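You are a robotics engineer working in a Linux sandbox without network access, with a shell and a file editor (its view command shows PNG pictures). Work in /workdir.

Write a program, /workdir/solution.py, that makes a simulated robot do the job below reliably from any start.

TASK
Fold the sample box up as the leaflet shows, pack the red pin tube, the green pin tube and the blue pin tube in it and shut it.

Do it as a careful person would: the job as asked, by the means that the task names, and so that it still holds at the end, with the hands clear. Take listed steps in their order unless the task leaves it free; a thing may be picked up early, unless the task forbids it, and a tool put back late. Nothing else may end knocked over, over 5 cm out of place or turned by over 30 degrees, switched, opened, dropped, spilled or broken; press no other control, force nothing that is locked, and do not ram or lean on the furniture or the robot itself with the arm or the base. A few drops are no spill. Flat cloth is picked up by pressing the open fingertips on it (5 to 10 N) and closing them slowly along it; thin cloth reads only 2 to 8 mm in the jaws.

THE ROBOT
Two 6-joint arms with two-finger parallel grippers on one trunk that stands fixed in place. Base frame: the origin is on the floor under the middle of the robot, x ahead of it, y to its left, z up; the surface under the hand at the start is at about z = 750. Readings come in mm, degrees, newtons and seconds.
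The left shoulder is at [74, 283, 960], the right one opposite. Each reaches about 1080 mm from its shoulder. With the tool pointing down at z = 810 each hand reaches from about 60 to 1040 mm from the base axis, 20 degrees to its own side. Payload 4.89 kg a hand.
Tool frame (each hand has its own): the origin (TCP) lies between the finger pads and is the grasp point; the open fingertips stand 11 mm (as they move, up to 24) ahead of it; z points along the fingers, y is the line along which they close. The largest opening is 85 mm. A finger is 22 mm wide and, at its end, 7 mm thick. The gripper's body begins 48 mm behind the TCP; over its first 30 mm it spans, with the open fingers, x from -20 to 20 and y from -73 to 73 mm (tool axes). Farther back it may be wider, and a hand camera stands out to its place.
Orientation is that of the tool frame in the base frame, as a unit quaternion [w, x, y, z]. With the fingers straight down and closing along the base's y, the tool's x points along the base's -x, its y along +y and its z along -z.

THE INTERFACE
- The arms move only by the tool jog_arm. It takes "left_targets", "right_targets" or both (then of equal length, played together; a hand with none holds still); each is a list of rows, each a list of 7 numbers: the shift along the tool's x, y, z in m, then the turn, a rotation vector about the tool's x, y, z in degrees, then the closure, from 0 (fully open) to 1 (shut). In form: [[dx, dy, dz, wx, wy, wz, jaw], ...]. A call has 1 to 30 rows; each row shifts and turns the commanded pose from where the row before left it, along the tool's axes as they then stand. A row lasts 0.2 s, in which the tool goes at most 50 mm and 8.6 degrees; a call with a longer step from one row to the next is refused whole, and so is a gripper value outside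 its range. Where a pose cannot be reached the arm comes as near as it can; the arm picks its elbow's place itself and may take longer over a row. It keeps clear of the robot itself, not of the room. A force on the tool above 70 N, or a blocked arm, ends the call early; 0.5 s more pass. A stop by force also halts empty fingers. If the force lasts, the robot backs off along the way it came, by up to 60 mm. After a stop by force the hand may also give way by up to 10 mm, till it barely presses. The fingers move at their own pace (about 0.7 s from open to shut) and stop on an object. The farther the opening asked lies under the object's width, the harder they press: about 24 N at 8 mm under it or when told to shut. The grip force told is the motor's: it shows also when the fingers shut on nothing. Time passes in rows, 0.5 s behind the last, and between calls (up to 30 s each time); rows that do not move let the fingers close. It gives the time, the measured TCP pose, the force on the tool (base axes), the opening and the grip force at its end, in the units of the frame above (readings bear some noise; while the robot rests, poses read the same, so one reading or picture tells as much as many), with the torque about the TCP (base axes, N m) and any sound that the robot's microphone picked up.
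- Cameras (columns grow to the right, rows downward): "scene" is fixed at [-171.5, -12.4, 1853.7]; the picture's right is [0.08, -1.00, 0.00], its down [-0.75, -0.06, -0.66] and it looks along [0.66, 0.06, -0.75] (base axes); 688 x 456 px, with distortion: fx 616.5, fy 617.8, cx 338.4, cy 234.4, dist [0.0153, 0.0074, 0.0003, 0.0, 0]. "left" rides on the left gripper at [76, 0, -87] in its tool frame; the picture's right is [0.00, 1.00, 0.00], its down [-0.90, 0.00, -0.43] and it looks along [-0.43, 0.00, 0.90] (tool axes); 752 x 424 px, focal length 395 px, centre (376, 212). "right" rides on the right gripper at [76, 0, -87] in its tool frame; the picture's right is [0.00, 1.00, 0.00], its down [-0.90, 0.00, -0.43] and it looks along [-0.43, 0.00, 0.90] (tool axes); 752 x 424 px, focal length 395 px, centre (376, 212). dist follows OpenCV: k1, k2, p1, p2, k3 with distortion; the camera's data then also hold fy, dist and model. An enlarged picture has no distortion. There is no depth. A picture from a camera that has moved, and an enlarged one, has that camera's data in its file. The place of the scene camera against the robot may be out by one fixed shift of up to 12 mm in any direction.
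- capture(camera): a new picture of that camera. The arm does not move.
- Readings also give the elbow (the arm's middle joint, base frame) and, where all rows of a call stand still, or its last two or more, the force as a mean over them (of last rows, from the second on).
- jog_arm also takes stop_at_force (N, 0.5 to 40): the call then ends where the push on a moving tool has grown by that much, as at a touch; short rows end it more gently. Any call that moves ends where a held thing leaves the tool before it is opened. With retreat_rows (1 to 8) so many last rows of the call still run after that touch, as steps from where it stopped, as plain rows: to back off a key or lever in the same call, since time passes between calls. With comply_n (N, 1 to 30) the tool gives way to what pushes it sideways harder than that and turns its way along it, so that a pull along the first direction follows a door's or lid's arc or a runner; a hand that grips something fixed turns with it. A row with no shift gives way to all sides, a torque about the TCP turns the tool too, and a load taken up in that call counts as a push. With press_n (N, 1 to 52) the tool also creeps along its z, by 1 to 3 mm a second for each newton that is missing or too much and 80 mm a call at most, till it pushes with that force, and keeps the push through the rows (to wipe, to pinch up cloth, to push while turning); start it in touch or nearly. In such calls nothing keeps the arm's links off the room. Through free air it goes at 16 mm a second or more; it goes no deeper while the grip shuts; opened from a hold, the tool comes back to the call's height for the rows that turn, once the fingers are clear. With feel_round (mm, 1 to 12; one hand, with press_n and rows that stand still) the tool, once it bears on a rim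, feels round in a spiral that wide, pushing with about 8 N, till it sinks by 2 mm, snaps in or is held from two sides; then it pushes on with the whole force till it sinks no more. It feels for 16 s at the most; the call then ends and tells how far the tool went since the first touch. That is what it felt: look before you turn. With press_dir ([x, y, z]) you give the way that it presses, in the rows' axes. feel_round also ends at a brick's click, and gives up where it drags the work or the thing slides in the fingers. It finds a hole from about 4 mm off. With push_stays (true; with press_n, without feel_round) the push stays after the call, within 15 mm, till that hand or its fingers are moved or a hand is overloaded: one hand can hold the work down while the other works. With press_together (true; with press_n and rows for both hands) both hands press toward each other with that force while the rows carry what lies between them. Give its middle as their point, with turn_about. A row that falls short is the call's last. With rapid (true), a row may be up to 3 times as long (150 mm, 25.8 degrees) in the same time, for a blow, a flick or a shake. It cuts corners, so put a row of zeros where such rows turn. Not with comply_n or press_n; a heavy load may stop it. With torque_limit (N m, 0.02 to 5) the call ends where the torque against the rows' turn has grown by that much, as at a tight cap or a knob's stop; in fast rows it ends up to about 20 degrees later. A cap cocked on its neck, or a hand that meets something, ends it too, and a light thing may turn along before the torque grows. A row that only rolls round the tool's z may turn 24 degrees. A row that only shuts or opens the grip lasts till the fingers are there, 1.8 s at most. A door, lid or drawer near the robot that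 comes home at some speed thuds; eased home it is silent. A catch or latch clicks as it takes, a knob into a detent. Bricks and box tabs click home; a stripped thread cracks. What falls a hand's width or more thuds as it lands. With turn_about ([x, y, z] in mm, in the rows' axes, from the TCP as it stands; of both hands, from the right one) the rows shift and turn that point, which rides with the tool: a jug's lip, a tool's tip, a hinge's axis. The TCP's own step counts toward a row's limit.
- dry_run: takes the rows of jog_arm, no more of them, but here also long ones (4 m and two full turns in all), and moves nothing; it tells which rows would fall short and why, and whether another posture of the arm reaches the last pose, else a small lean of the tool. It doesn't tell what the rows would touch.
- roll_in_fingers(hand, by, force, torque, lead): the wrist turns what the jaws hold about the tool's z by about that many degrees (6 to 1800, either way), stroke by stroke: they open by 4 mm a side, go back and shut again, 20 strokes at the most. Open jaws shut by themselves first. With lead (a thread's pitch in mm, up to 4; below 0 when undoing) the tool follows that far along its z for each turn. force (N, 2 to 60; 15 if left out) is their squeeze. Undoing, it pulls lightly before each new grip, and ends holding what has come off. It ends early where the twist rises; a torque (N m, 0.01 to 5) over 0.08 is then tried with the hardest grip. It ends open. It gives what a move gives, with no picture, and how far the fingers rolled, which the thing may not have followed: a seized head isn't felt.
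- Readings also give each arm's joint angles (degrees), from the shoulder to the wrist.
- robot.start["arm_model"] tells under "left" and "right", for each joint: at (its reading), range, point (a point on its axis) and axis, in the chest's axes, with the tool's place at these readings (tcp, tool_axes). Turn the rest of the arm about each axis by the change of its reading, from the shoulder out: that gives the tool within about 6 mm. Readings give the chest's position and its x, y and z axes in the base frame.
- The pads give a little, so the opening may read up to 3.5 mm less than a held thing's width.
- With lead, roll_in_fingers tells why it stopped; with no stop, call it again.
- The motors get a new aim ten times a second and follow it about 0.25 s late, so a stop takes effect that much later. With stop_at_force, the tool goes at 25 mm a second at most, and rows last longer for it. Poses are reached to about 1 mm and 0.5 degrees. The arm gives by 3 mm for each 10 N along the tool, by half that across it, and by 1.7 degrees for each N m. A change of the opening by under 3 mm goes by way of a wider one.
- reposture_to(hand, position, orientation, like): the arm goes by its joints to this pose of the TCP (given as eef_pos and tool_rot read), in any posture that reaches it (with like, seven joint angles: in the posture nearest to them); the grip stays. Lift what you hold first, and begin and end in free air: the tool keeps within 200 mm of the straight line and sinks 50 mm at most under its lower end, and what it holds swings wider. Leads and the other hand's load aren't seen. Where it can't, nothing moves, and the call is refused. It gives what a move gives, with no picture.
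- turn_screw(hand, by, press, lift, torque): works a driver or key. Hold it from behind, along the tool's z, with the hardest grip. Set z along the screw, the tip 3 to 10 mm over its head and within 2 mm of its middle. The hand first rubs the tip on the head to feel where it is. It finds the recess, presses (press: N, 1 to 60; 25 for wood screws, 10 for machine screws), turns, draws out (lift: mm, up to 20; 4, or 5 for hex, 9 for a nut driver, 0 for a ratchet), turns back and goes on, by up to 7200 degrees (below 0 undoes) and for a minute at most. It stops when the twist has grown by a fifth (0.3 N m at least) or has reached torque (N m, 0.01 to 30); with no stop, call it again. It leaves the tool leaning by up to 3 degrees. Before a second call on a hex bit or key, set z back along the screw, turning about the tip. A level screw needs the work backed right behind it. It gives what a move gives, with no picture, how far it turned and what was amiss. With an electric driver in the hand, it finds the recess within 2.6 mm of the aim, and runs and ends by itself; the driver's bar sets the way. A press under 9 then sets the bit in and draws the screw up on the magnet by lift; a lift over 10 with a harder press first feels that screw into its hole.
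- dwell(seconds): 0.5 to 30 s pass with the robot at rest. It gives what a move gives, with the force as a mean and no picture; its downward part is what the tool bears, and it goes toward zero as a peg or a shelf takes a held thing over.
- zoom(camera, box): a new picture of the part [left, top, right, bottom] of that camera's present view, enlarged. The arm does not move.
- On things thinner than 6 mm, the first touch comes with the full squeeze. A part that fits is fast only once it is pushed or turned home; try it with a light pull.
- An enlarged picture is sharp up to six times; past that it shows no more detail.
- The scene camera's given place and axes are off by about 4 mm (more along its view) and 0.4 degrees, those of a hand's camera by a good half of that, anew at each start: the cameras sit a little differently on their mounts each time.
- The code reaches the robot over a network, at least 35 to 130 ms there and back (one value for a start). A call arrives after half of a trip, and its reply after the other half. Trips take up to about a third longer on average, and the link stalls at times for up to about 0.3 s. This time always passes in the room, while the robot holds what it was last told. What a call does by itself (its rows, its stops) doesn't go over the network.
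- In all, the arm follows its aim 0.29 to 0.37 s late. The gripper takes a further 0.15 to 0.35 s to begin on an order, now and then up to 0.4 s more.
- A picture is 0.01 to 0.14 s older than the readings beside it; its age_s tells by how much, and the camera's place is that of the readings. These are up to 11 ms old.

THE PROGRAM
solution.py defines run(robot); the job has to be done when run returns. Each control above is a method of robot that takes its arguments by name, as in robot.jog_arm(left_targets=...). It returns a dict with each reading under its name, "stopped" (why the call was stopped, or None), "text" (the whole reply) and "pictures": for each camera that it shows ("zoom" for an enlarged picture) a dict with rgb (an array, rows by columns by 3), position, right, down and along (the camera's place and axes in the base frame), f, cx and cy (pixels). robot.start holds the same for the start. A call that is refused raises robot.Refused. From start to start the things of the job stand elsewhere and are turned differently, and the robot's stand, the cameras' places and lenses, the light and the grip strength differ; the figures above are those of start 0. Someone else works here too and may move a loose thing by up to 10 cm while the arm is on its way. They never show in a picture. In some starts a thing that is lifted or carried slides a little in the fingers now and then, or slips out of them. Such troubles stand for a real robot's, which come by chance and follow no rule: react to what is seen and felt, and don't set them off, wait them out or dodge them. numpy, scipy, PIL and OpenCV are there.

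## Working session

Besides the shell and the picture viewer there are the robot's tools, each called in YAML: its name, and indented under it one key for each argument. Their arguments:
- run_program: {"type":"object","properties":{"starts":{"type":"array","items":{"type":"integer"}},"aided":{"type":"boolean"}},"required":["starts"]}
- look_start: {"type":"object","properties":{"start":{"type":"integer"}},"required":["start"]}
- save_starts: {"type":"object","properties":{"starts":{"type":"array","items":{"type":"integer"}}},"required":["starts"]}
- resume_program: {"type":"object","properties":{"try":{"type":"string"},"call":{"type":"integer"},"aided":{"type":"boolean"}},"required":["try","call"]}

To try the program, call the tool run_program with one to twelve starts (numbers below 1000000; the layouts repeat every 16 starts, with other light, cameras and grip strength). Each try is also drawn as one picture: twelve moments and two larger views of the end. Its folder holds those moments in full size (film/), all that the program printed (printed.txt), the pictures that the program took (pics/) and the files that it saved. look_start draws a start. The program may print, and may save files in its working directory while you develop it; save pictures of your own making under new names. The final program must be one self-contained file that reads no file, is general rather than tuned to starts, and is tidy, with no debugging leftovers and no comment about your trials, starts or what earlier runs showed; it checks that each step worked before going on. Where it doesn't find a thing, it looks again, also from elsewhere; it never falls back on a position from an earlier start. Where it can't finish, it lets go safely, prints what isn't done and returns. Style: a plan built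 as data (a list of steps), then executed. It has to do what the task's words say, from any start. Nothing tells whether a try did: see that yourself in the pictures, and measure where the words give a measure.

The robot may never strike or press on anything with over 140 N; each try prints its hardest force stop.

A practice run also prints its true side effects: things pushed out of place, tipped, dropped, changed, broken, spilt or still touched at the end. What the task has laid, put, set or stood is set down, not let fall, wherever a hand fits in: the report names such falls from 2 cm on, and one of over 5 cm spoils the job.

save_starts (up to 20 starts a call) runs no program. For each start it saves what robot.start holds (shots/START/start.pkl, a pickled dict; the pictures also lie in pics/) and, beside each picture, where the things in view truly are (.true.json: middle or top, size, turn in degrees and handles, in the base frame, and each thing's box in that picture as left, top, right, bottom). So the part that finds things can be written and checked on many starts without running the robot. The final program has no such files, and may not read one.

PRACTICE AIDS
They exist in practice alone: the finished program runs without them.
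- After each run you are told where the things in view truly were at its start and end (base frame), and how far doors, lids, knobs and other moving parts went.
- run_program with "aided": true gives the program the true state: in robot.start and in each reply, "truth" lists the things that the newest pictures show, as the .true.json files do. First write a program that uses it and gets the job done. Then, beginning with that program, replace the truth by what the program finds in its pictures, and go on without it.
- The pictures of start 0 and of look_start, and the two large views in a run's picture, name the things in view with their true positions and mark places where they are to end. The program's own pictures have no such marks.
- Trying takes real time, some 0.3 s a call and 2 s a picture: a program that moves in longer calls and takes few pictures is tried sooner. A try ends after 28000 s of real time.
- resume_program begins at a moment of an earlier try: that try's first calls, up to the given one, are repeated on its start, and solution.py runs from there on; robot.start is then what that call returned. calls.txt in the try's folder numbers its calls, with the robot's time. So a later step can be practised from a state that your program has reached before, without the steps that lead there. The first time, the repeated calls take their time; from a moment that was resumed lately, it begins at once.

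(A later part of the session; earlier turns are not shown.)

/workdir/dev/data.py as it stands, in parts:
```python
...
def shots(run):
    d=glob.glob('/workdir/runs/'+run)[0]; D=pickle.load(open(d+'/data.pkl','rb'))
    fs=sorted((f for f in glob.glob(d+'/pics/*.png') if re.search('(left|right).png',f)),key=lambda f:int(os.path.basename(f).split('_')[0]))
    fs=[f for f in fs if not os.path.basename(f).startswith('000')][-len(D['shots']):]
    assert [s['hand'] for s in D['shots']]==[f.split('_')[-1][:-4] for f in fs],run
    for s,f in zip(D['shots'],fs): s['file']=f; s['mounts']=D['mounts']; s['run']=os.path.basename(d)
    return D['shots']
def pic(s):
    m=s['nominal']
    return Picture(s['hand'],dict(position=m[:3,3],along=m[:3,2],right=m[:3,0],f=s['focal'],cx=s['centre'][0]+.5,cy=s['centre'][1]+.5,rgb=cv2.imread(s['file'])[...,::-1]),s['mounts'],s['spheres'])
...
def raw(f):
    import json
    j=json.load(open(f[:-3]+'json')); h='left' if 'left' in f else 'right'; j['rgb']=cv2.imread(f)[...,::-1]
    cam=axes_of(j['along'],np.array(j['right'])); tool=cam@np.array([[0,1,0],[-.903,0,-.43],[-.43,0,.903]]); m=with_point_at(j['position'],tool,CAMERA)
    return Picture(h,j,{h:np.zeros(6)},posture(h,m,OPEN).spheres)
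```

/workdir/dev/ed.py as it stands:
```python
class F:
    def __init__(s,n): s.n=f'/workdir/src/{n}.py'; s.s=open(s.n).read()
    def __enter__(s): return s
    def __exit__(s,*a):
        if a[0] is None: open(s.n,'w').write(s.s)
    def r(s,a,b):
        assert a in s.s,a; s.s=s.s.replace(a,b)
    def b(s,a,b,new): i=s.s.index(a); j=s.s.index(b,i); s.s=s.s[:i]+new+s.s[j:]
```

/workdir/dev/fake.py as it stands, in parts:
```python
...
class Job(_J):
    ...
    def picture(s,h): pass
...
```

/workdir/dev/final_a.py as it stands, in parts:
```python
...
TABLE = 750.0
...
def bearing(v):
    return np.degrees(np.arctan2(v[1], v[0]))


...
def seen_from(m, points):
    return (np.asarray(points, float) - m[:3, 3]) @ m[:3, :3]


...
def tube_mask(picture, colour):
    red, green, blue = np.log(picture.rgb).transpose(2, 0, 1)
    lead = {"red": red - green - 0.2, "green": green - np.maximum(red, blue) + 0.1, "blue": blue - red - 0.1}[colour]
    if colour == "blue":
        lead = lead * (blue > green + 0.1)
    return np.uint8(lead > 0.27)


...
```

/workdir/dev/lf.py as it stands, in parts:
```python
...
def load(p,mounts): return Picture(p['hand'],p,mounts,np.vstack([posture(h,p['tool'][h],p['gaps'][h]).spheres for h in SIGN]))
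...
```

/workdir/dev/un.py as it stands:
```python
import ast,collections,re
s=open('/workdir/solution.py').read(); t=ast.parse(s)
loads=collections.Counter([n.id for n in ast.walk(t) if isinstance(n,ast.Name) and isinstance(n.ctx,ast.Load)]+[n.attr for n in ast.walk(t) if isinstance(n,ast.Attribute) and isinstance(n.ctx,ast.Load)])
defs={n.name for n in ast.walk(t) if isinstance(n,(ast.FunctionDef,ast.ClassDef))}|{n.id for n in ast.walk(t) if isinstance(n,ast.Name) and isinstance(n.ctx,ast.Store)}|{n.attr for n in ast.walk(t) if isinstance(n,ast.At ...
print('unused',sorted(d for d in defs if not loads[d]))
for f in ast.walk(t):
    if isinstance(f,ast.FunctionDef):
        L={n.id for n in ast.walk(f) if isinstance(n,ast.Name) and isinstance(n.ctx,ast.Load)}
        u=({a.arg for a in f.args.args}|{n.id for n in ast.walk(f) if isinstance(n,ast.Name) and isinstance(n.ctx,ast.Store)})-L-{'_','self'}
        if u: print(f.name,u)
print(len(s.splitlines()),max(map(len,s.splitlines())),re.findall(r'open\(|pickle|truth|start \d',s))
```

View /workdir/dev/v.png

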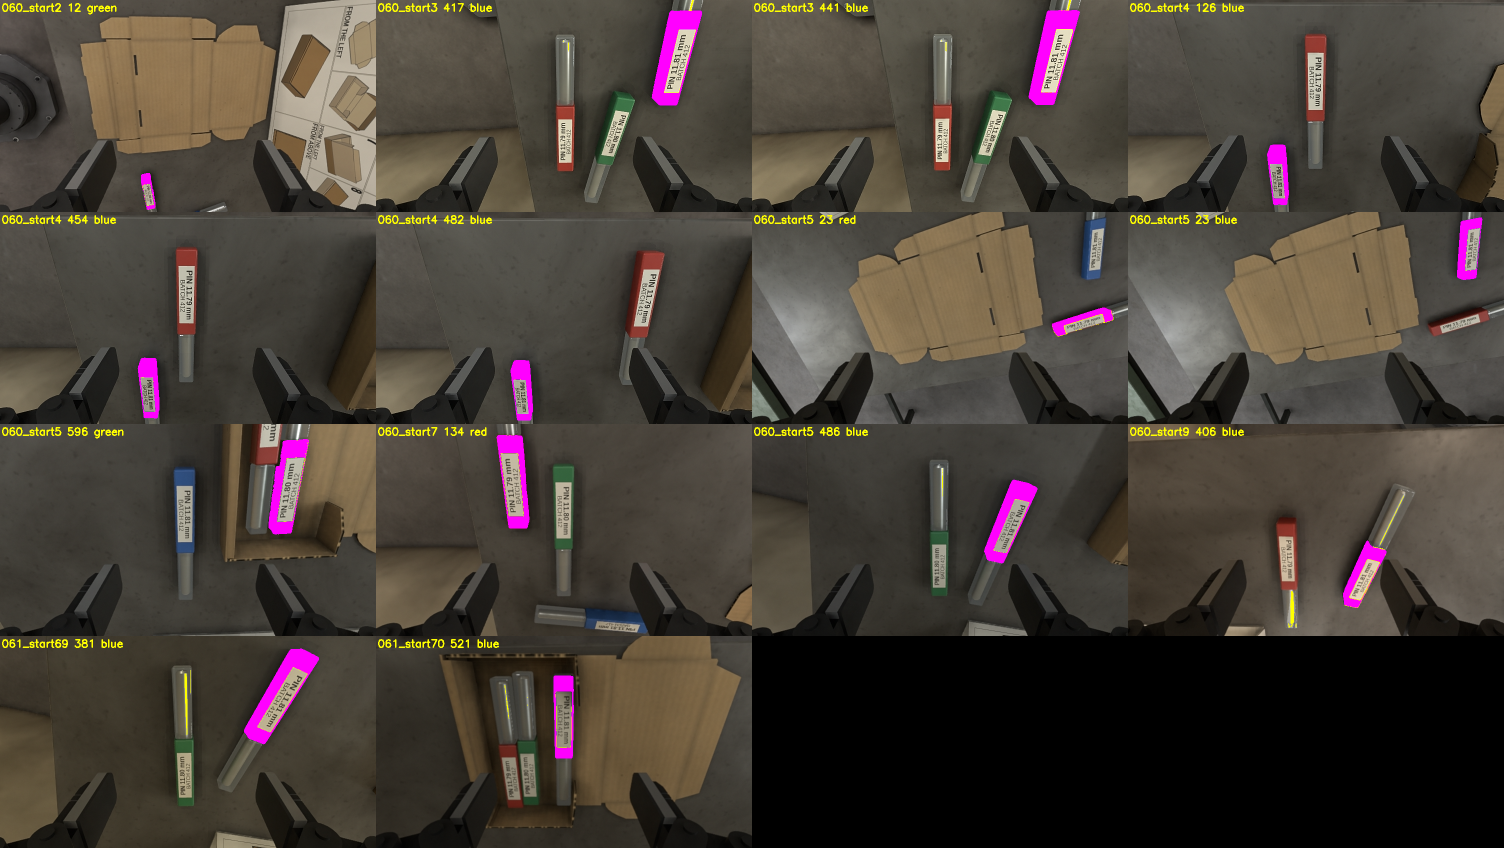

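```bash
cd /workdir/dev; cat > /tmp/e.py <<'EOF'
exec(open('ed.py').read())
with F('p3') as f:
    f.r('''def tube_mask(picture, colour):
    red, green, blue = np.log(picture.rgb).transpose(2, 0, 1)
    lead = {"red": red - green - 0.2, "green": green - np.maximum(red, blue) + 0.1, "blue": blue - red - 0.1}[colour]
    if colour == "blue":
        lead = lead * (blue > green + 0.1)
    return np.uint8(lead > 0.27)


def find_tube(picture, colour, floor=TABLE):
    """A tube's frame on the floor under its middle, x toward the coloured half, and a cost for the sighting."""
    mask = cv2.morphologyEx(tube_mask(picture, colour), cv2.MORPH_CLOSE, np.ones((5, 5), np.uint8))
''','''def find_tube(picture, colour, floor=TABLE):
    """Goes by the plainly coloured pixels or, failing that, also by those that glare has washed out."""
    red, green, blue = np.log(picture.rgb).transpose(2, 0, 1)
    strength = {"red": (red - green) / 0.47, "green": (green - np.maximum(red, blue)) / 0.17,
                "blue": (blue - red) * (blue > green + 0.1) / 0.37}[colour]
    plain, pale = strength > 1, (strength > 0.55) & (picture.card == 0)
    return fit_tube(picture, plain, floor) or fit_tube(picture, plain | pale, floor)


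def fit_tube(picture, coloured, floor):
    """A tube's frame on the floor under its middle, x toward the coloured half, and a cost for the sighting."""
    mask = cv2.morphologyEx(np.uint8(coloured), cv2.MORPH_CLOSE, np.ones((5, 5), np.uint8))
''')
EOF
python3 /tmp/e.py; cat > g6.py <<'EOF'
exec(open('data.py').read())
from multiprocessing import Pool
for n in (103,116,180,192,231):
    s=find_tube(raw(f'/workdir/runs/063_start113/pics/{n}_right.png'),'red'); print(s and (s[0][:2,3],round(bearing(s[0][:,0]),1),round(s[1],2)))
R=pickle.load(open('/tmp/R.pkl','rb'))
def one(run):
    out=[]
    for s in shots(run):
        rs=[r for r in R if r[0]==run and r[1]==s['call']]
        if not rs: continue
        p=pic(s)
        for r in rs:
            t=r[4]; o=find_tube(p,r[3],t['foot_top_z'][0] if t else 750)
            if bool(o)!=bool(r[5][0]): out.append((r[:4],o and round(o[1],2),o and t and seen_from(o[0],t['centre'])[:2],o and o[0][:2,3]))
    return out
with Pool(2) as P:
    for x in sum(P.map(one,sorted({r[0] for r in R})),[]): print(x)
EOF
OMP_NUM_THREADS=1 python3 g6.py; grep -n tube_mask ../src/*.py fake.py
```

```text
(array([549.1,  14.2]), np.float64(44.5), np.float64(1.91))
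(array([548.9,  14.5]), np.float64(44.4), np.float64(2.01))
(array([549.3,  14.2]), np.float64(44.7), np.float64(1.87))
(array([549.4,  14.7]), np.float64(44.5), np.float64(1.82))
(array([547.5,  13. ]), np.float64(44.9), np.float64(1.81))
(('060_start1', 636, 'overview/inspect', 'red'), np.float64(4.74), array([-2.8,  8.4]), array([684.9, 122. ]))
(('060_start2', 613, 'overview/inspect', 'red'), np.float64(4.7), array([-0.6,  8.3]), array([695.5, 100.2]))
(('060_start3', 569, 'overview/inspect', 'red'), np.float64(6.53), array([69.6,  3.8]), array([674.2, 129.7]))
```

```bash
cd /workdir/dev; ./mk final; python3 un.py; time ./fk 2>&1 | tail -32; ./mk
```

```text
unused ['_']
feel_table {'attempt'}
bring {'attempt'}
pack {'attempt'}
1725 120 []
0 T-380 T40 T-520 L50 R35 L50 pr drag l [682 132 -50] R50 R45 L42 L19 L35 L50 R50 R50 <<stand the front wall up [52 -2]>> R32 ridge-88/21 pr pr pr drag l [591  31 -50] L46 R46 L42 L36 L42  | t1065 n360 cpu23
1 T-261 T40 T-401 L50 None-inf L50 pr pr drag l [690 123 -47] R50 R45 L42 L17 L35 L50 R50 R50 R32 ridge-88/21 pr pr pr drag l [589  55 -47] L46 R45 L42 L36 L42  | t1070 n369 cpu21
2 T-294 T154 T-459 L50 R50 L50 pr drag l [696 103 -15] L35 R40 L42 R18 L30 L50 R43 R50 R30 ridge-88/21 pr pr pr drag l [698 -32   0] L46 L39 L42 L36 L42  | t1090 n372 cpu19
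3 T-185 T-325 R50 L50 R50 pr pr drag l [635 193 -49] R50 R45 L42 L23 L35 L50 R50 R50 R32 ridge-88/21 pr pr pl drag l [544 114 -49] L46 R46 L42 L36 L42  | t1067 n365 cpu18
4 T-312 T103 T-452 R50 None-inf pr R50 pr drag l [686 134 -46] R50 R45 L42 L16 L35 L50 R50 R50 R32 ridge-88/21 pr pr pl drag l [613 -49 -46] L46 R46 L42 L36 L42  | t1106 n372 cpu20
5 T-233 T40 T-373 L50 R44 L50 R44 R45 L42 L17 L35 L50 R50 R50 R32 ridge-88/21 pr pl pl drag l [575  60 -44] L46 R46 L42 L36 L42  | t1007 n337 cpu19
6 T-344 T154 T-484 L50 R50 L50 pr drag l [681 127 -45] R50 R45 L42 R15 L35 L50 R50 R50 R32 ridge-88/21 pr pr pr drag l [607 -32 -45] L46 R46 L42 L36 L42  | t1086 n365 cpu21
7 T-289 T116 T-454 L50 R50 L50 pr pr drag l [687 120 -45] R50 R45 L42 R15 L35 L50 R50 R50 R32 ridge-88/21 pr pr pr drag l [588  49 -45] L46 R45 L42 L36 L42  | t1097 n373 cpu20
8 T-302 T167 T-442 L44 None-inf L44 pr pr drag l [686 138 -47] R50 R45 L42 L17 L35 L50 R50 R50 R32 ridge-88/21 pr pr pl drag l [606 -19 -47] L46 R46 L42 L36 L42  | t1092 n370 cpu22
10 T-287 T40 T-427 None-inf L46 L46 pr pr drag l [691 124 -44] L50 R45 L42 R15 L35 L50 R50 R50 R32 ridge-88/21 pr pr pr drag l [594  51 -44] L46 L43 L42 L36 L42  | t1097 n372 cpu21
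11 T-317 T40 T-457 L50 L38 L50 drag l [631 186 -51] R50 R45 L42 L24 L35 L50 R50 R50 R32 ridge-88/21 pr pr pr drag l [538 111 -51] L46 R46 L42 L36 L42  | t1018 n343 cpu17
12 T-323 T39 T-463 R50 None-inf R50 pr pr pr drag l [635  11 -43] R50 R45 L42 R18 L35 L50 R50 R50 R32 ridge-88/21 pr pr pr drag l [ 631 -110  -43] L46 R46 L42 L36 L42  | t1108 n384 cpu22
13 T-321 T39 T-461 L50 None-inf L50 pr drag l [669 144 -45] R50 R45 L42 L17 L35 L50 R50 R50 R32 ridge-88/21 pr pr pr drag l [584  59 -45] L46 R44 L42 L36 L42  | t1058 n360 cpu19
14 T-319 T154 T-459 L50 R50 L50 pr drag l [668 126 -15] L41 R44 L42 R18 L33 L50 R46 R50 R31 ridge-88/21 pr pr pr drag l [675 -24   2] L46 L39 L42 L36 L42  | t1081 n372 cpu19
15 T-314 T103 T-454 None-inf R50 R50 pr drag l [687 110 315] L50 R45 L42 R15 L35 L50 R50 R50 R32 ridge-88/21 pr pr pr drag l [595 -11 315] L46 R46 L42 L36 L42  | t1068 n360 cpu23
real	2m40.364s
user	4m58.697s
sys	0m0.192s
```

run_program:
  starts: [120,121,122,123,124,125,126,127,128,129,130,131]

```text
start 120: the program ran to its end; ended at 1552 s after 751 calls; force stops 0; side effects: none; picture: runs/064_start120/film.png
truly, at the start (base frame, mm): sample box middle [818.0, 150.0, 751.0], turned -17.0 degrees; red pin tube middle [557.0, 3.0, 760.0], turned 155.0 degrees; sample box inside top [818.0, 151.0, 753.0], turned -17.0 degrees; green pin tube middle [687.0, 31.0, 760.0], turned -43.0 degrees; blue pin tube middle [717.0, -152.0, 760.0], turned -29.0 degrees; sample box left back ear middle [730.0, 256.0, 751.0], turned to 0.0 degrees (shut 90.0, open 0.0); sample box left lid wing middle [761.0, 323.0, 751.0], turned to 0.0 degrees (shut 90.0, open 0.0); sample box left side middle [707.0, 184.0, 751.0], turned to 0.0 degrees (shut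 90.0, open 0.0); sample box left front ear middle [685.0, 111.0, 751.0], turned to 0.0 degrees (shut 90.0, open 0.0); sample box back wall middle [840.0, 222.0, 751.0], turned to -0.0 degrees (shut 90.0, open 0.0); sample box lid middle [861.0, 289.0, 751.0], turned to -0.0 degrees (shut 90.0, open 0.0); sample box lid flap middle [881.0, 353.0, 751.0], turned to 0.0 degrees (shut 90.0, open 0.0); sample box front wall middle [795.0, 77.0, 751.0], turned to -0.0 degrees (shut 90.0, open 0.0); sample box inner wall middle [782.0, 35.0, 751.0], turned to 0.0 degrees (shut 90.0, open 0.0); sample box wall top middle [789.0, 56.0, 751.0], turned to -0.0 degrees (shut 90.0, open 0.0)
truly, at the end (base frame, mm): sample box middle [607.0, -21.0, 751.0], turned -47.0 degrees; sample box inside top [608.0, -20.0, 753.0], turned -47.0 degrees
truly, parts that move: sample box left back ear turns from 90 (shut) to 0 (open) degrees: 0 at the start, -19.6 to 169.1 on the way, 92.4 at the end; sample box left lid wing turns from 90 (shut) to 0 (open) degrees: 0 at the start, 0 to 169.2 on the way, 93.6 at the end; sample box left side turns from 90 (shut) to 0 (open) degrees: 0 at the start, 0 to 142.7 on the way, 89.3 at the end; sample box left front ear turns from 90 (shut) to 0 (open) degrees: 0 at the start, -19.6 to 152.7 on the way, 89.5 at the end; sample box back wall turns from 90 (shut) to 0 (open) degrees: -0 at the start, -0.2 to 90.8 on the way, 88.8 at the end; sample box lid turns from 90 (shut) to 0 (open) degrees: -0 at the start, -0.1 to 93.1 on the way, 93.1 at the end; sample box lid flap turns from 90 (shut) to 0 (open) degrees: 0 at the start, 0 to 114.3 on the way, 86.8 at the end; sample box front wall turns from 90 (shut) to 0 (open) degrees: -0 at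 the start, -0 to 90.8 on the way, 89.3 at the end

start 121: the program ran to its end; ended at 1500 s after 729 calls; force stops 0; side effects: none; picture: runs/064_start121/film.png
truly, at the start (base frame, mm): sample box middle [759.0, 125.0, 751.0], turned -41.0 degrees; red pin tube middle [641.0, -198.0, 760.0], turned 42.0 degrees; sample box inside top [760.0, 126.0, 753.0], turned -41.0 degrees; green pin tube middle [420.0, 26.0, 760.0], turned -129.0 degrees; blue pin tube middle [544.0, -150.0, 760.0], turned -153.0 degrees; sample box left back ear middle [720.0, 257.0, 751.0], turned to 0.0 degrees (shut 90.0, open 0.0); sample box left lid wing middle [776.0, 306.0, 751.0], turned to 0.0 degrees (shut 90.0, open 0.0); sample box left side middle [671.0, 200.0, 751.0], turned to 0.0 degrees (shut 90.0, open 0.0); sample box lid middle [854.0, 236.0, 751.0], turned to -0.0 degrees (shut 90.0, open 0.0); sample box back wall middle [809.0, 182.0, 751.0], turned to -0.0 degrees (shut 90.0, open 0.0); sample box left front ear middle [622.0, 141.0, 751.0], turned to 0.0 degrees (shut 90.0, open 0.0); sample box lid flap middle [897.0, 286.0, 751.0], turned to 0.0 degrees (shut 90.0, open 0.0); sample box front wall middle [710.0, 67.0, 751.0], turned to -0.0 degrees (shut 90.0, open 0.0); sample box wall top middle [696.0, 50.0, 751.0], turned to -0.0 degrees (shut 90.0, open 0.0); sample box right lid wing middle [936.0, 169.0, 751.0], turned to 0.0 degrees (shut 90.0, open 0.0); sample box inner wall middle [681.0, 33.0, 751.0], turned to 0.0 degrees (shut 90.0, open 0.0)
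truly, at the end (base frame, mm): sample box middle [587.0, 12.0, 751.0], turned -49.0 degrees; sample box inside top [588.0, 14.0, 753.0], turned -49.0 degrees
truly, parts that move: sample box left back ear turns from 90 (shut) to 0 (open) degrees: 0 at the start, -26.3 to 168.6 on the way, 89.2 at the end; sample box left lid wing turns from 90 (shut) to 0 (open) degrees: 0 at the start, 0 to 169.9 on the way, 93.9 at the end; sample box left side turns from 90 (shut) to 0 (open) degrees: 0 at the start, 0 to 145.2 on the way, 89.5 at the end; sample box lid turns from 90 (shut) to 0 (open) degrees: -0 at the start, -0.1 to 95.5 on the way, 95.4 at the end; sample box back wall turns from 90 (shut) to 0 (open) degrees: -0 at the start, -0.2 to 90.8 on the way, 86.9 at the end; sample box left front ear turns from 90 (shut) to 0 (open) degrees: 0 at the start, -26.3 to 154.1 on the way, 89.5 at the end; sample box lid flap turns from 90 (shut) to 0 (open) degrees: 0 at the start, 0 to 108.4 on the way, 83.9 at the end; sample box front wall turns from 90 (shut) to 0 (open) degrees: -0 at the start, -0 to 90.8 on the way, 89.2 at the end

start 122: the program ran to its end; ended at 1712 s after 827 calls; force stops 0; side effects: none; picture: runs/064_start122/film.png
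truly, at the start (base frame, mm): sample box middle [832.0, 193.0, 751.0], turned 125.0 degrees; red pin tube middle [439.0, -55.0, 760.0], turned -96.0 degrees; sample box inside top [831.0, 192.0, 753.0], turned 125.0 degrees; green pin tube middle [563.0, -91.0, 760.0], turned 65.0 degrees; blue pin tube middle [686.0, -136.0, 760.0], turned 73.0 degrees; sample box right back ear middle [704.0, 243.0, 751.0], turned to 0.0 degrees (shut 90.0, open 0.0); sample box right side middle [765.0, 287.0, 751.0], turned to 0.0 degrees (shut 90.0, open 0.0); leaflet middle [877.0, -191.0, 883.0], turned -134.0 degrees; sample box right lid wing middle [650.0, 193.0, 751.0], turned to 0.0 degrees (shut 90.0, open 0.0); sample box right front ear middle [828.0, 331.0, 751.0], turned to 0.0 degrees (shut 90.0, open 0.0); sample box back wall middle [771.0, 149.0, 751.0], turned to -0.0 degrees (shut 90.0, open 0.0); sample box lid middle [713.0, 108.0, 751.0], turned to -0.0 degrees (shut 90.0, open 0.0); sample box front wall middle [894.0, 237.0, 751.0], turned to -0.0 degrees (shut 90.0, open 0.0); sample box lid flap middle [659.0, 70.0, 751.0], turned to 0.0 degrees (shut 90.0, open 0.0); sample box wall top middle [912.0, 250.0, 751.0], turned to -0.0 degrees (shut 90.0, open 0.0); sample box left lid wing middle [772.0, 21.0, 751.0], turned to 0.0 degrees (shut 90.0, open 0.0)
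truly, at the end (base frame, mm): sample box middle [594.0, 48.0, 751.0], turned -43.0 degrees; sample box inside top [595.0, 49.0, 753.0], turned -43.0 degrees; sample box left lid wing middle [531.0, 114.0, 777.0], turned to 94.5 degrees (shut 90.0, open 0.0); sample box left back ear middle [576.0, 139.0, 771.0], turned to 89.2 degrees (shut 90.0, open 0.0); sample box left side middle [524.0, 115.0, 771.0], turned to 89.2 degrees (shut 90.0, open 0.0)
truly, parts that move: sample box right back ear turns from 90 (shut) to 0 (open) degrees: 0 at the start, -13.4 to 165.1 on the way, 89.2 at the end; sample box right side turns from 90 (shut) to 0 (open) degrees: 0 at the start, 0 to 140.6 on the way, 89.2 at the end; sample box right lid wing turns from 90 (shut) to 0 (open) degrees: 0 at the start, 0 to 165.1 on the way, 91.4 at the end; sample box right front ear turns from 90 (shut) to 0 (open) degrees: 0 at the start, -13.4 to 149.9 on the way, 89.5 at the end; sample box back wall turns from 90 (shut) to 0 (open) degrees: -0 at the start, -0.1 to 90.8 on the way, 86.6 at the end; sample box lid turns from 90 (shut) to 0 (open) degrees: -0 at the start, -0.2 to 92.6 on the way, 92.6 at the end; sample box front wall turns from 90 (shut) to 0 (open) degrees: -0 at the start, -0 to 90.8 on the way, 89.2 at the end; sample box lid flap turns from 90 (shut) to 0 (open) degrees: 0 at the start, 0 to 114.7 on the way, 86.4 at the end

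start 123: the program ran to its end; ended at 1602 s after 749 calls; force stops 0; side effects: none; picture: runs/064_start123/film.png
truly, at the start (base frame, mm): sample box middle [709.0, 164.0, 751.0], turned -62.0 degrees; red pin tube middle [387.0, -36.0, 760.0], turned -78.0 degrees; sample box inside top [710.0, 165.0, 753.0], turned -62.0 degrees; green pin tube middle [541.0, 5.0, 760.0], turned -25.0 degrees; blue pin tube middle [582.0, -193.0, 760.0], turned 128.0 degrees; sample box left side middle [655.0, 266.0, 751.0], turned to 0.0 degrees (shut 90.0, open 0.0); sample box left front ear middle [587.0, 230.0, 751.0], turned to 0.0 degrees (shut 90.0, open 0.0); sample box left back ear middle [721.0, 301.0, 751.0], turned to 0.0 degrees (shut 90.0, open 0.0); sample box front wall middle [642.0, 129.0, 751.0], turned to -0.0 degrees (shut 90.0, open 0.0); sample box back wall middle [776.0, 199.0, 751.0], turned to -0.0 degrees (shut 90.0, open 0.0); sample box wall top middle [622.0, 118.0, 751.0], turned to -0.0 degrees (shut 90.0, open 0.0); sample box left lid wing middle [791.0, 327.0, 751.0], turned to 0.0 degrees (shut 90.0, open 0.0); sample box inner wall middle [602.0, 108.0, 751.0], turned to 0.0 degrees (shut 90.0, open 0.0); sample box lid middle [838.0, 232.0, 751.0], turned to -0.0 degrees (shut 90.0, open 0.0); sample box right side middle [763.0, 62.0, 751.0], turned to 0.0 degrees (shut 90.0, open 0.0); sample box right front ear middle [695.0, 26.0, 751.0], turned to 0.0 degrees (shut 90.0, open 0.0)
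truly, at the end (base frame, mm): sample box inside top [543.0, 106.0, 753.0], turned -50.0 degrees; sample box left lid wing middle [486.0, 176.0, 774.0], turned to 95.4 degrees (shut 90.0, open 0.0); sample box left side middle [479.0, 179.0, 771.0], turned to 89.2 degrees (shut 90.0, open 0.0); sample box lid middle [546.0, 108.0, 788.0], turned to 92.8 degrees (shut 90.0, open 0.0); sample box back wall middle [585.0, 142.0, 771.0], turned to 89.0 degrees (shut 90.0, open 0.0); sample box wall top middle [501.0, 70.0, 790.0], turned to 84.1 degrees (shut 90.0, open 0.0)
truly, parts that move: sample box left side turns from 90 (shut) to 0 (open) degrees: 0 at the start, 0 to 143.9 on the way, 89.2 at the end; sample box left front ear turns from 90 (shut) to 0 (open) degrees: 0 at the start, -22.7 to 152.7 on the way, 89.5 at the end; sample box left back ear turns from 90 (shut) to 0 (open) degrees: 0 at the start, -22.6 to 164 on the way, 89.4 at the end; sample box front wall turns from 90 (shut) to 0 (open) degrees: -0 at the start, -0.1 to 90.8 on the way, 89.2 at the end; sample box back wall turns from 90 (shut) to 0 (open) degrees: -0 at the start, -0.1 to 90.7 on the way, 89 at the end; sample box wall top turns from 90 (shut) to 0 (open) degrees: -0 at the start, -0 to 88.4 on the way, 84.1 at the end; sample box left lid wing turns from 90 (shut) to 0 (open) degrees: 0 at the start, 0 to 170.4 on the way, 95.4 at the end; sample box inner wall turns from 90 (shut) to 0 (open) degrees: 0 at the start, 0 to 126.3 on the way, 94.7 at the end

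start 124: the program ran to its end; ended at 1659 s after 839 calls; force stops 0; side effects: none; picture: runs/064_start124/film.png
truly, at the start (base frame, mm): sample box middle [848.0, 16.0, 751.0], turned 55.0 degrees; red pin tube middle [555.0, -78.0, 760.0], turned -167.0 degrees; sample box inside top [847.0, 17.0, 753.0], turned 55.0 degrees; green pin tube middle [656.0, -109.0, 760.0], turned -126.0 degrees; blue pin tube middle [741.0, -221.0, 760.0], turned -38.0 degrees; sample box lid flap middle [674.0, 138.0, 751.0], turned to 0.0 degrees (shut 90.0, open 0.0); sample box left lid wing middle [666.0, 15.0, 751.0], turned to 0.0 degrees (shut 90.0, open 0.0); sample box lid middle [729.0, 100.0, 751.0], turned to -0.0 degrees (shut 90.0, open 0.0); sample box left back ear middle [721.0, -36.0, 751.0], turned to 0.0 degrees (shut 90.0, open 0.0); sample box right lid wing middle [787.0, 188.0, 751.0], turned to 0.0 degrees (shut 90.0, open 0.0); sample box back wall middle [786.0, 59.0, 751.0], turned to -0.0 degrees (shut 90.0, open 0.0); sample box right back ear middle [853.0, 153.0, 751.0], turned to 0.0 degrees (shut 90.0, open 0.0); sample box left side middle [782.0, -79.0, 751.0], turned to 0.0 degrees (shut 90.0, open 0.0)
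truly, at the end (base frame, mm): sample box inside top [624.0, -95.0, 753.0], turned -43.0 degrees; sample box wall top middle [587.0, -136.0, 790.0], turned to 75.0 degrees (shut 90.0, open 0.0); sample box front wall middle [584.0, -138.0, 771.0], turned to 89.5 degrees (shut 90.0, open 0.0); sample box inner wall middle [589.0, -133.0, 773.0], turned to 103.6 degrees (shut 90.0, open 0.0); sample box lid flap middle [592.0, -129.0, 770.0], turned to 84.0 degrees (shut 90.0, open 0.0)
truly, parts that move: sample box lid flap turns from 90 (shut) to 0 (open) degrees: 0 at the start, 0 to 117.5 on the way, 84 at the end; sample box left lid wing turns from 90 (shut) to 0 (open) degrees: 0 at the start, 0 to 169.8 on the way, 94.6 at the end; sample box lid turns from 90 (shut) to 0 (open) degrees: -0 at the start, -0.2 to 95.5 on the way, 95.5 at the end; sample box left back ear turns from 90 (shut) to 0 (open) degrees: 0 at the start, -27.7 to 168.7 on the way, 89.8 at the end; sample box right lid wing turns from 90 (shut) to 0 (open) degrees: 0 at the start, 0 to 169.6 on the way, 93.9 at the end; sample box back wall turns from 90 (shut) to 0 (open) degrees: -0 at the start, -0.2 to 90.8 on the way, 86.9 at the end; sample box right back ear turns from 90 (shut) to 0 (open) degrees: 0 at the start, -13.8 to 166.6 on the way, 89.8 at the end; sample box left side turns from 90 (shut) to 0 (open) degrees: 0 at the start, 0 to 145.7 on the way, 89.7 at the end

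start 125: the program ran to its end; ended at 1540 s after 752 calls; force stops 0; side effects: none; picture: runs/064_start125/film.png
truly, at the start (base frame, mm): sample box middle [786.0, 118.0, 751.0], turned -46.0 degrees; red pin tube middle [379.0, -60.0, 760.0], turned -57.0 degrees; sample box inside top [787.0, 119.0, 753.0], turned -46.0 degrees; green pin tube middle [484.0, 50.0, 760.0], turned 45.0 degrees; blue pin tube middle [565.0, -147.0, 760.0], turned 120.0 degrees; sample box left back ear middle [759.0, 253.0, 751.0], turned to 0.0 degrees (shut 90.0, open 0.0); sample box left lid wing middle [819.0, 298.0, 751.0], turned to 0.0 degrees (shut 90.0, open 0.0); sample box left side middle [705.0, 201.0, 751.0], turned to 0.0 degrees (shut 90.0, open 0.0); sample box left front ear middle [651.0, 147.0, 751.0], turned to 0.0 degrees (shut 90.0, open 0.0); leaflet middle [922.0, -73.0, 883.0], turned -135.0 degrees; sample box back wall middle [840.0, 171.0, 751.0], turned to -0.0 degrees (shut 90.0, open 0.0); sample box lid middle [891.0, 220.0, 751.0], turned to -0.0 degrees (shut 90.0, open 0.0); sample box lid flap middle [938.0, 266.0, 751.0], turned to 0.0 degrees (shut 90.0, open 0.0); sample box right front ear middle [812.0, -18.0, 751.0], turned to 0.0 degrees (shut 90.0, open 0.0); sample box front wall middle [732.0, 65.0, 751.0], turned to -0.0 degrees (shut 90.0, open 0.0); sample box inner wall middle [700.0, 34.0, 751.0], turned to 0.0 degrees (shut 90.0, open 0.0)
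truly, at the end (base frame, mm): sample box middle [586.0, 51.0, 751.0], turned -44.0 degrees; sample box inside top [587.0, 53.0, 753.0], turned -44.0 degrees; sample box left lid wing middle [524.0, 119.0, 774.0], turned to 94.3 degrees (shut 90.0, open 0.0); sample box left side middle [517.0, 119.0, 771.0], turned to 89.5 degrees (shut 90.0, open 0.0)
truly, parts that move: sample box left back ear turns from 90 (shut) to 0 (open) degrees: 0 at the start, -14 to 166.9 on the way, 89.2 at the end; sample box left lid wing turns from 90 (shut) to 0 (open) degrees: 0 at the start, 0 to 169.6 on the way, 94.3 at the end; sample box left side turns from 90 (shut) to 0 (open) degrees: 0 at the start, 0 to 140.9 on the way, 89.5 at the end; sample box left front ear turns from 90 (shut) to 0 (open) degrees: 0 at the start, -14.1 to 148.5 on the way, 89.5 at the end; sample box back wall turns from 90 (shut) to 0 (open) degrees: -0 at the start, -0.2 to 90.8 on the way, 86.9 at the end; sample box lid turns from 90 (shut) to 0 (open) degrees: -0 at the start, -0.1 to 95.3 on the way, 95.3 at the end; sample box lid flap turns from 90 (shut) to 0 (open) degrees: 0 at the start, 0 to 116.3 on the way, 84 at the end; sample box right front ear turns from 90 (shut) to 0 (open) degrees: 0 at the start, -11.8 to 152.2 on the way, 89.5 at the end

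start 126: the program ran to its end; ended at 1575 s after 782 calls; force stops 0; side effects: none; picture: runs/064_start126/film.png
truly, at the start (base frame, mm): sample box middle [718.0, 144.0, 751.0], turned -77.0 degrees; red pin tube middle [709.0, -174.0, 760.0], turned -52.0 degrees; sample box inside top [720.0, 144.0, 753.0], turned -77.0 degrees; green pin tube middle [752.0, -27.0, 760.0], turned 179.0 degrees; blue pin tube middle [904.0, -99.0, 760.0], turned -122.0 degrees; sample box left front ear middle [617.0, 239.0, 751.0], turned to 0.0 degrees (shut 90.0, open 0.0); sample box wall top middle [623.0, 121.0, 751.0], turned to -0.0 degrees (shut 90.0, open 0.0); sample box inner wall middle [601.0, 116.0, 751.0], turned to -0.0 degrees (shut 90.0, open 0.0); sample box front wall middle [645.0, 126.0, 751.0], turned to -0.0 degrees (shut 90.0, open 0.0); sample box left side middle [692.0, 256.0, 751.0], turned to 0.0 degrees (shut 90.0, open 0.0); sample box left back ear middle [765.0, 273.0, 751.0], turned to 0.0 degrees (shut 90.0, open 0.0); sample box back wall middle [792.0, 161.0, 751.0], turned to -0.0 degrees (shut 90.0, open 0.0); sample box right front ear middle [670.0, 14.0, 751.0], turned to 0.0 degrees (shut 90.0, open 0.0); sample box right side middle [745.0, 31.0, 751.0], turned to 0.0 degrees (shut 90.0, open 0.0); sample box left lid wing middle [839.0, 281.0, 751.0], turned to 0.0 degrees (shut 90.0, open 0.0); sample box lid middle [861.0, 177.0, 751.0], turned to -0.0 degrees (shut 90.0, open 0.0)
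truly, at the end (base frame, mm): sample box middle [679.0, -26.0, 751.0], turned 2.0 degrees; sample box inside top [679.0, -24.0, 753.0], turned 2.0 degrees
truly, parts that move: sample box left front ear turns from 90 (shut) to 0 (open) degrees: 0 at the start, -22.4 to 152.9 on the way, 89.5 at the end; sample box wall top turns from 90 (shut) to 0 (open) degrees: -0 at the start, -0 to 84.2 on the way, 81.4 at the end; sample box inner wall turns from 90 (shut) to 0 (open) degrees: -0 at the start, -0 to 123.5 on the way, 97.4 at the end; sample box front wall turns from 90 (shut) to 0 (open) degrees: -0 at the start, -0.1 to 90.8 on the way, 89.3 at the end; sample box left side turns from 90 (shut) to 0 (open) degrees: 0 at the start, 0 to 143.8 on the way, 90.4 at the end; sample box left back ear turns from 90 (shut) to 0 (open) degrees: 0 at the start, -22.4 to 167.2 on the way, 89.3 at the end; sample box back wall turns from 90 (shut) to 0 (open) degrees: -0 at the start, -0.3 to 86.9 on the way, 86.9 at the end; sample box right front ear turns from 90 (shut) to 0 (open) degrees: 0 at the start, -20.9 to 151.2 on the way, 89.5 at the end

start 127: the program ran to its end; ended at 1632 s after 796 calls; force stops 0; side effects: none; picture: runs/064_start127/film.png
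truly, at the start (base frame, mm): sample box middle [775.0, 149.0, 751.0], turned 172.0 degrees; red pin tube middle [469.0, 25.0, 760.0], turned 87.0 degrees; sample box inside top [775.0, 147.0, 753.0], turned 172.0 degrees; green pin tube middle [625.0, -206.0, 760.0], turned -75.0 degrees; blue pin tube middle [514.0, -59.0, 760.0], turned -131.0 degrees; sample box right front ear middle [671.0, 241.0, 751.0], turned to 0.0 degrees (shut 90.0, open 0.0); sample box right side middle [661.0, 165.0, 751.0], turned to 0.0 degrees (shut 90.0, open 0.0); sample box right back ear middle [651.0, 90.0, 751.0], turned to 0.0 degrees (shut 90.0, open 0.0); sample box wall top middle [789.0, 246.0, 751.0], turned to -0.0 degrees (shut 90.0, open 0.0); sample box front wall middle [786.0, 224.0, 751.0], turned to -0.0 degrees (shut 90.0, open 0.0); sample box inner wall middle [792.0, 268.0, 751.0], turned to 0.0 degrees (shut 90.0, open 0.0); sample box lid flap middle [746.0, -61.0, 751.0], turned to 0.0 degrees (shut 90.0, open 0.0); sample box right lid wing middle [650.0, 16.0, 751.0], turned to 0.0 degrees (shut 90.0, open 0.0); sample box back wall middle [765.0, 74.0, 751.0], turned to -0.0 degrees (shut 90.0, open 0.0); sample box lid middle [755.0, 4.0, 751.0], turned to -0.0 degrees (shut 90.0, open 0.0); leaflet middle [984.0, -89.0, 883.0], turned -135.0 degrees
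truly, at the end (base frame, mm): sample box middle [590.0, 42.0, 751.0], turned -45.0 degrees; sample box inside top [591.0, 44.0, 753.0], turned -45.0 degrees; sample box left side middle [522.0, 111.0, 771.0], turned to 89.5 degrees (shut 90.0, open 0.0); sample box left lid wing middle [529.0, 110.0, 773.0], turned to 91.3 degrees (shut 90.0, open 0.0)
truly, parts that move: sample box right front ear turns from 90 (shut) to 0 (open) degrees: 0 at the start, -16.9 to 149.7 on the way, 89.5 at the end; sample box right side turns from 90 (shut) to 0 (open) degrees: 0 at the start, 0 to 141.8 on the way, 89.5 at the end; sample box right back ear turns from 90 (shut) to 0 (open) degrees: 0 at the start, -16.9 to 166.5 on the way, 89.4 at the end; sample box wall top turns from 90 (shut) to 0 (open) degrees: -0 at the start, -0 to 89.3 on the way, 85.3 at the end; sample box front wall turns from 90 (shut) to 0 (open) degrees: -0 at the start, -0 to 90.8 on the way, 89.2 at the end; sample box inner wall turns from 90 (shut) to 0 (open) degrees: 0 at the start, 0 to 124 on the way, 93.6 at the end; sample box lid flap turns from 90 (shut) to 0 (open) degrees: 0 at the start, 0 to 111.2 on the way, 85.1 at the end; sample box right lid wing turns from 90 (shut) to 0 (open) degrees: 0 at the start, 0 to 168.9 on the way, 93.4 at the end

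start 128: the program ran to its end; ended at 1570 s after 757 calls; force stops 0; side effects: none; picture: runs/064_start128/film.png
truly, at the start (base frame, mm): sample box middle [769.0, 74.0, 751.0], turned -62.0 degrees; red pin tube middle [454.0, -95.0, 760.0], turned 59.0 degrees; sample box inside top [771.0, 75.0, 753.0], turned -62.0 degrees; green pin tube middle [482.0, 82.0, 760.0], turned -156.0 degrees; blue pin tube middle [621.0, -139.0, 760.0], turned -85.0 degrees; sample box left side middle [715.0, 176.0, 751.0], turned to 0.0 degrees (shut 90.0, open 0.0); sample box left back ear middle [781.0, 211.0, 751.0], turned to 0.0 degrees (shut 90.0, open 0.0); sample box left front ear middle [647.0, 140.0, 751.0], turned to 0.0 degrees (shut 90.0, open 0.0); sample box left lid wing middle [851.0, 237.0, 751.0], turned to 0.0 degrees (shut 90.0, open 0.0); sample box back wall middle [836.0, 110.0, 751.0], turned to -0.0 degrees (shut 90.0, open 0.0); sample box front wall middle [702.0, 38.0, 751.0], turned to -0.0 degrees (shut 90.0, open 0.0); sample box wall top middle [683.0, 28.0, 751.0], turned to -0.0 degrees (shut 90.0, open 0.0); sample box inner wall middle [663.0, 17.0, 751.0], turned to 0.0 degrees (shut 90.0, open 0.0); sample box lid middle [898.0, 143.0, 751.0], turned to -0.0 degrees (shut 90.0, open 0.0); sample box right front ear middle [756.0, -64.0, 751.0], turned to 0.0 degrees (shut 90.0, open 0.0); sample box lid flap middle [957.0, 174.0, 751.0], turned to 0.0 degrees (shut 90.0, open 0.0)
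truly, at the end (base frame, mm): sample box middle [587.0, 54.0, 751.0], turned -50.0 degrees; sample box inside top [589.0, 55.0, 753.0], turned -50.0 degrees; sample box left side middle [525.0, 127.0, 771.0], turned to 89.2 degrees (shut 90.0, open 0.0); sample box left lid wing middle [532.0, 125.0, 774.0], turned to 95.3 degrees (shut 90.0, open 0.0)
truly, parts that move: sample box left side turns from 90 (shut) to 0 (open) degrees: 0 at the start, 0 to 146.1 on the way, 89.2 at the end; sample box left back ear turns from 90 (shut) to 0 (open) degrees: 0 at the start, -27.9 to 165.7 on the way, 89.4 at the end; sample box left front ear turns from 90 (shut) to 0 (open) degrees: 0 at the start, -27.9 to 152.3 on the way, 89.5 at the end; sample box left lid wing turns from 90 (shut) to 0 (open) degrees: 0 at the start, 0 to 170.5 on the way, 95.3 at the end; sample box back wall turns from 90 (shut) to 0 (open) degrees: -0 at the start, -0.1 to 90.8 on the way, 88.9 at the end; sample box front wall turns from 90 (shut) to 0 (open) degrees: -0 at the start, -0 to 90.8 on the way, 89.2 at the end; sample box wall top turns from 90 (shut) to 0 (open) degrees: -0 at the start, -0 to 85.8 on the way, 81.8 at the end; sample box inner wall turns from 90 (shut) to 0 (open) degrees: 0 at the start, 0 to 125.5 on the way, 97 at the end

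start 129: the program ran to its end; ended at 1528 s after 736 calls; force stops 0; side effects: none; picture: runs/064_start129/film.png
truly, at the start (base frame, mm): sample box middle [801.0, 71.0, 751.0], turned -40.0 degrees; red pin tube middle [547.0, 14.0, 760.0], turned -136.0 degrees; sample box inside top [802.0, 72.0, 753.0], turned -40.0 degrees; green pin tube middle [614.0, -153.0, 760.0], turned 61.0 degrees; blue pin tube middle [589.0, -57.0, 760.0], turned -137.0 degrees; sample box left back ear middle [761.0, 203.0, 751.0], turned to 0.0 degrees (shut 90.0, open 0.0); sample box left lid wing middle [817.0, 252.0, 751.0], turned to 0.0 degrees (shut 90.0, open 0.0); sample box left side middle [712.0, 146.0, 751.0], turned to 0.0 degrees (shut 90.0, open 0.0); sample box inner wall middle [723.0, -21.0, 751.0], turned to 0.0 degrees (shut 90.0, open 0.0); leaflet middle [937.0, -124.0, 883.0], turned -137.0 degrees; sample box wall top middle [737.0, -4.0, 751.0], turned to -0.0 degrees (shut 90.0, open 0.0); sample box right front ear middle [839.0, -63.0, 751.0], turned to 0.0 degrees (shut 90.0, open 0.0); sample box left front ear middle [663.0, 87.0, 751.0], turned to 0.0 degrees (shut 90.0, open 0.0); sample box front wall middle [751.0, 13.0, 751.0], turned to -0.0 degrees (shut 90.0, open 0.0); sample box lid middle [895.0, 182.0, 751.0], turned to -0.0 degrees (shut 90.0, open 0.0); sample box back wall middle [850.0, 128.0, 751.0], turned to -0.0 degrees (shut 90.0, open 0.0)
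truly, at the end (base frame, mm): sample box middle [590.0, 52.0, 751.0], turned -46.0 degrees; sample box inside top [591.0, 53.0, 753.0], turned -46.0 degrees; sample box left lid wing middle [530.0, 120.0, 776.0], turned to 94.6 degrees (shut 90.0, open 0.0); sample box left side middle [523.0, 121.0, 771.0], turned to 89.3 degrees (shut 90.0, open 0.0)
truly, parts that move: sample box left back ear turns from 90 (shut) to 0 (open) degrees: 0 at the start, -25.3 to 164.6 on the way, 89.2 at the end; sample box left lid wing turns from 90 (shut) to 0 (open) degrees: 0 at the start, 0 to 170.2 on the way, 94.6 at the end; sample box left side turns from 90 (shut) to 0 (open) degrees: 0 at the start, 0 to 144.9 on the way, 89.3 at the end; sample box inner wall turns from 90 (shut) to 0 (open) degrees: 0 at the start, 0 to 127.9 on the way, 96.4 at the end; sample box wall top turns from 90 (shut) to 0 (open) degrees: -0 at the start, -0 to 87.3 on the way, 82.4 at the end; sample box right front ear turns from 90 (shut) to 0 (open) degrees: 0 at the start, -13.7 to 153.4 on the way, 89.5 at the end; sample box left front ear turns from 90 (shut) to 0 (open) degrees: 0 at the start, -25.3 to 151.1 on the way, 89.5 at the end; sample box front wall turns from 90 (shut) to 0 (open) degrees: -0 at the start, -0 to 90.8 on the way, 89.2 at the end

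start 130: the program ran to its end; ended at 1612 s after 804 calls; force stops 0; side effects: none; picture: runs/064_start130/film.png
truly, at the start (base frame, mm): sample box middle [774.0, 191.0, 751.0], turned -92.0 degrees; red pin tube middle [644.0, -185.0, 760.0], turned -102.0 degrees; sample box inside top [776.0, 191.0, 753.0], turned -92.0 degrees; green pin tube middle [721.0, -77.0, 760.0], turned -87.0 degrees; blue pin tube middle [833.0, -149.0, 760.0], turned 14.0 degrees; sample box inner wall middle [654.0, 195.0, 751.0], turned to 0.0 degrees (shut 90.0, open 0.0); sample box wall top middle [676.0, 194.0, 751.0], turned to -0.0 degrees (shut 90.0, open 0.0); sample box front wall middle [698.0, 194.0, 751.0], turned to -0.0 degrees (shut 90.0, open 0.0); sample box left front ear middle [701.0, 309.0, 751.0], turned to 0.0 degrees (shut 90.0, open 0.0); sample box right front ear middle [693.0, 78.0, 751.0], turned to 0.0 degrees (shut 90.0, open 0.0); sample box left side middle [778.0, 307.0, 751.0], turned to 0.0 degrees (shut 90.0, open 0.0); sample box right side middle [770.0, 76.0, 751.0], turned to 0.0 degrees (shut 90.0, open 0.0); sample box back wall middle [850.0, 189.0, 751.0], turned to -0.0 degrees (shut 90.0, open 0.0); sample box left back ear middle [853.0, 304.0, 751.0], turned to 0.0 degrees (shut 90.0, open 0.0); sample box right back ear middle [845.0, 73.0, 751.0], turned to 0.0 degrees (shut 90.0, open 0.0)
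truly, at the end (base frame, mm): sample box middle [701.0, -37.0, 751.0], turned 0.0 degrees; sample box inside top [701.0, -35.0, 753.0], turned 0.0 degrees
truly, parts that move: sample box inner wall turns from 90 (shut) to 0 (open) degrees: 0 at the start, 0 to 124.3 on the way, 101.9 at the end; sample box wall top turns from 90 (shut) to 0 (open) degrees: -0 at the start, -0 to 79.8 on the way, 76.7 at the end; sample box front wall turns from 90 (shut) to 0 (open) degrees: -0 at the start, -0.1 to 90.8 on the way, 89.4 at the end; sample box left front ear turns from 90 (shut) to 0 (open) degrees: 0 at the start, -20.7 to 150.4 on the way, 89.5 at the end; sample box right front ear turns from 90 (shut) to 0 (open) degrees: 0 at the start, -13.6 to 151.9 on the way, 89.5 at the end; sample box left side turns from 90 (shut) to 0 (open) degrees: 0 at the start, 0 to 143.1 on the way, 89.4 at the end; sample box right side turns from 90 (shut) to 0 (open) degrees: 0 at the start, 0 to 140.6 on the way, 89.4 at the end; sample box back wall turns from 90 (shut) to 0 (open) degrees: -0 at the start, -0.3 to 90.8 on the way, 86.8 at the end

start 131: the program ran to its end; ended at 1534 s after 751 calls; force stops 0; side effects: none; picture: runs/064_start131/film.png
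truly, at the start (base frame, mm): sample box middle [769.0, 234.0, 751.0], turned 62.0 degrees; red pin tube middle [628.0, -8.0, 760.0], turned 48.0 degrees; sample box inside top [767.0, 235.0, 753.0], turned 62.0 degrees; green pin tube middle [490.0, -59.0, 760.0], turned -59.0 degrees; blue pin tube middle [438.0, 95.0, 760.0], turned -150.0 degrees; sample box lid flap middle [582.0, 335.0, 751.0], turned to -0.0 degrees (shut 90.0, open 0.0); sample box lid middle [640.0, 304.0, 751.0], turned to -0.0 degrees (shut 90.0, open 0.0); sample box left lid wing middle [588.0, 212.0, 751.0], turned to 0.0 degrees (shut 90.0, open 0.0); sample box right lid wing middle [689.0, 398.0, 751.0], turned to 0.0 degrees (shut 90.0, open 0.0); sample box back wall middle [702.0, 270.0, 751.0], turned to -0.0 degrees (shut 90.0, open 0.0); sample box left back ear middle [648.0, 168.0, 751.0], turned to 0.0 degrees (shut 90.0, open 0.0); leaflet middle [827.0, -80.0, 883.0], turned -139.0 degrees; sample box right back ear middle [758.0, 371.0, 751.0], turned to 0.0 degrees (shut 90.0, open 0.0); sample box left side middle [714.0, 132.0, 751.0], turned to 0.0 degrees (shut 90.0, open 0.0); sample box left front ear middle [781.0, 96.0, 751.0], turned to 0.0 degrees (shut 90.0, open 0.0); sample box right side middle [824.0, 335.0, 751.0], turned to 0.0 degrees (shut 90.0, open 0.0)
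truly, at the end (base frame, mm): sample box inside top [550.0, 113.0, 753.0], turned -49.0 degrees; sample box left lid wing middle [492.0, 183.0, 774.0], turned to 94.8 degrees (shut 90.0, open 0.0); sample box left side middle [484.0, 185.0, 771.0], turned to 89.2 degrees (shut 90.0, open 0.0); sample box lid middle [553.0, 116.0, 788.0], turned to 94.1 degrees (shut 90.0, open 0.0); sample box back wall middle [591.0, 150.0, 771.0], turned to 87.7 degrees (shut 90.0, open 0.0); sample box wall top middle [508.0, 77.0, 790.0], turned to 84.4 degrees (shut 90.0, open 0.0)
truly, parts that move: sample box lid flap turns from 90 (shut) to 0 (open) degrees: -0 at the start, -0 to 110.6 on the way, 85.4 at the end; sample box lid turns from 90 (shut) to 0 (open) degrees: -0 at the start, -0.1 to 94.1 on the way, 94.1 at the end; sample box left lid wing turns from 90 (shut) to 0 (open) degrees: 0 at the start, 0 to 170.6 on the way, 94.8 at the end; sample box right lid wing turns from 90 (shut) to 0 (open) degrees: 0 at the start, 0 to 169.8 on the way, 94 at the end; sample box back wall turns from 90 (shut) to 0 (open) degrees: -0 at the start, -0.3 to 90.8 on the way, 87.7 at the end; sample box left back ear turns from 90 (shut) to 0 (open) degrees: 0 at the start, -22.3 to 167.1 on the way, 89.3 at the end; sample box right back ear turns from 90 (shut) to 0 (open) degrees: 0 at the start, -9.4 to 166.6 on the way, 89.3 at the end; sample box left side turns from 90 (shut) to 0 (open) degrees: 0 at the start, 0 to 143.7 on the way, 89.2 at the end
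```

```bash
cd /workdir/dev; ./sm '064*'; python3 mg.py '064*'
```

```text
064_start120 t1544 ok [95 bring tray within reac x2]
064_start121 t1488 ok 
064_start122 t1699 ok [88 bring tray within reac x2] [663 right wing x2]
064_start123 t1591 ok [602 right wing x2 the box is not where it was]
064_start124 t1649 ok [92 bring tray within reac x2]
064_start125 t1532 ok [88 bring tray within reac x2]
064_start126 t1564 ok [88 bring tray within reac x2]
064_start127 t1621 ok [96 bring tray within reac x2] [389 pack red pin tube x2]
064_start128 t1562 ok [95 bring tray within reac x2]
064_start129 t1519 ok [80 bring tray within reac x2]
064_start130 t1601 ok [103 bring tray within reac x2] [515 pack blue pin tube x2]
064_start131 t1526 ok [76 bring tray within reac x2]
('fold up the first side', 'LS') 84 86 86 86 87 87 87 87 87 87
('fold up the second side', 'LS') 84 86 86 86 87 87 87 87 87 87 87 88
('fold up the second side', 'RS') 84 84 86 86 86 86 86 86 86 86 86 88
('fold in the right front ear', 'RFE') 82 82 84 84 84 84 84 84 84 85 86 86
('fold in the right back ear', 'RBE') 90 92 92 92 92 94 94 94 94 94 94 95
('fold in the left front ear', 'LFE') 81 82 82 84 84 84 84 84 84 84 86 86
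('fold in the left back ear', 'LBE') 90 92 92 92 92 94 94 94 94 94 94 95
('straighten the left side', 'LS') 86 86 86 86 86 86 88 88 88 88 90 90
('straighten the right side', 'RS') 85 85 85 85 86 86 86 86 86 86 88 90
('stand the front', 'FW') 40 42 42 42 45 45 45 45 46 46 48 48
('roll the', 'FW+WT+IW') 262 265 267 267 267 267 268 268 268 268 268 268
('push in the right back ear', 'RBE') 91 92 94 94 94 94 96 96 96 96 96 96
('push in the left back ear', 'LBE') 90 92 92 92 94 94 94 94 94 94 94 96
('fold up the left wing', 'LW') 92 94 94 94 95 95 95 96 96 96 96 96
('fold up the right wing', 'RW') 92 94 94 95 98 98 98 98 98 98 99 99
('fold up the flap', 'F') 53 54 54 54 56 56 60 60 60 62 62 63
('raise the', 'BW') 26 26 39 42 42 42 42 43 46 48 49 54
('raise the', 'BW+L') 63 64 64 64 64 65 65 65 66 67 67 67
('raise the', 'F') 50 52 56 56 56 58 60 60 60 62 66 66
('shut the', 'BW+L') 181 181 181 181 182 182 182 182 183 183 183 183
('fold up the first side', 'RS') 84 86
```

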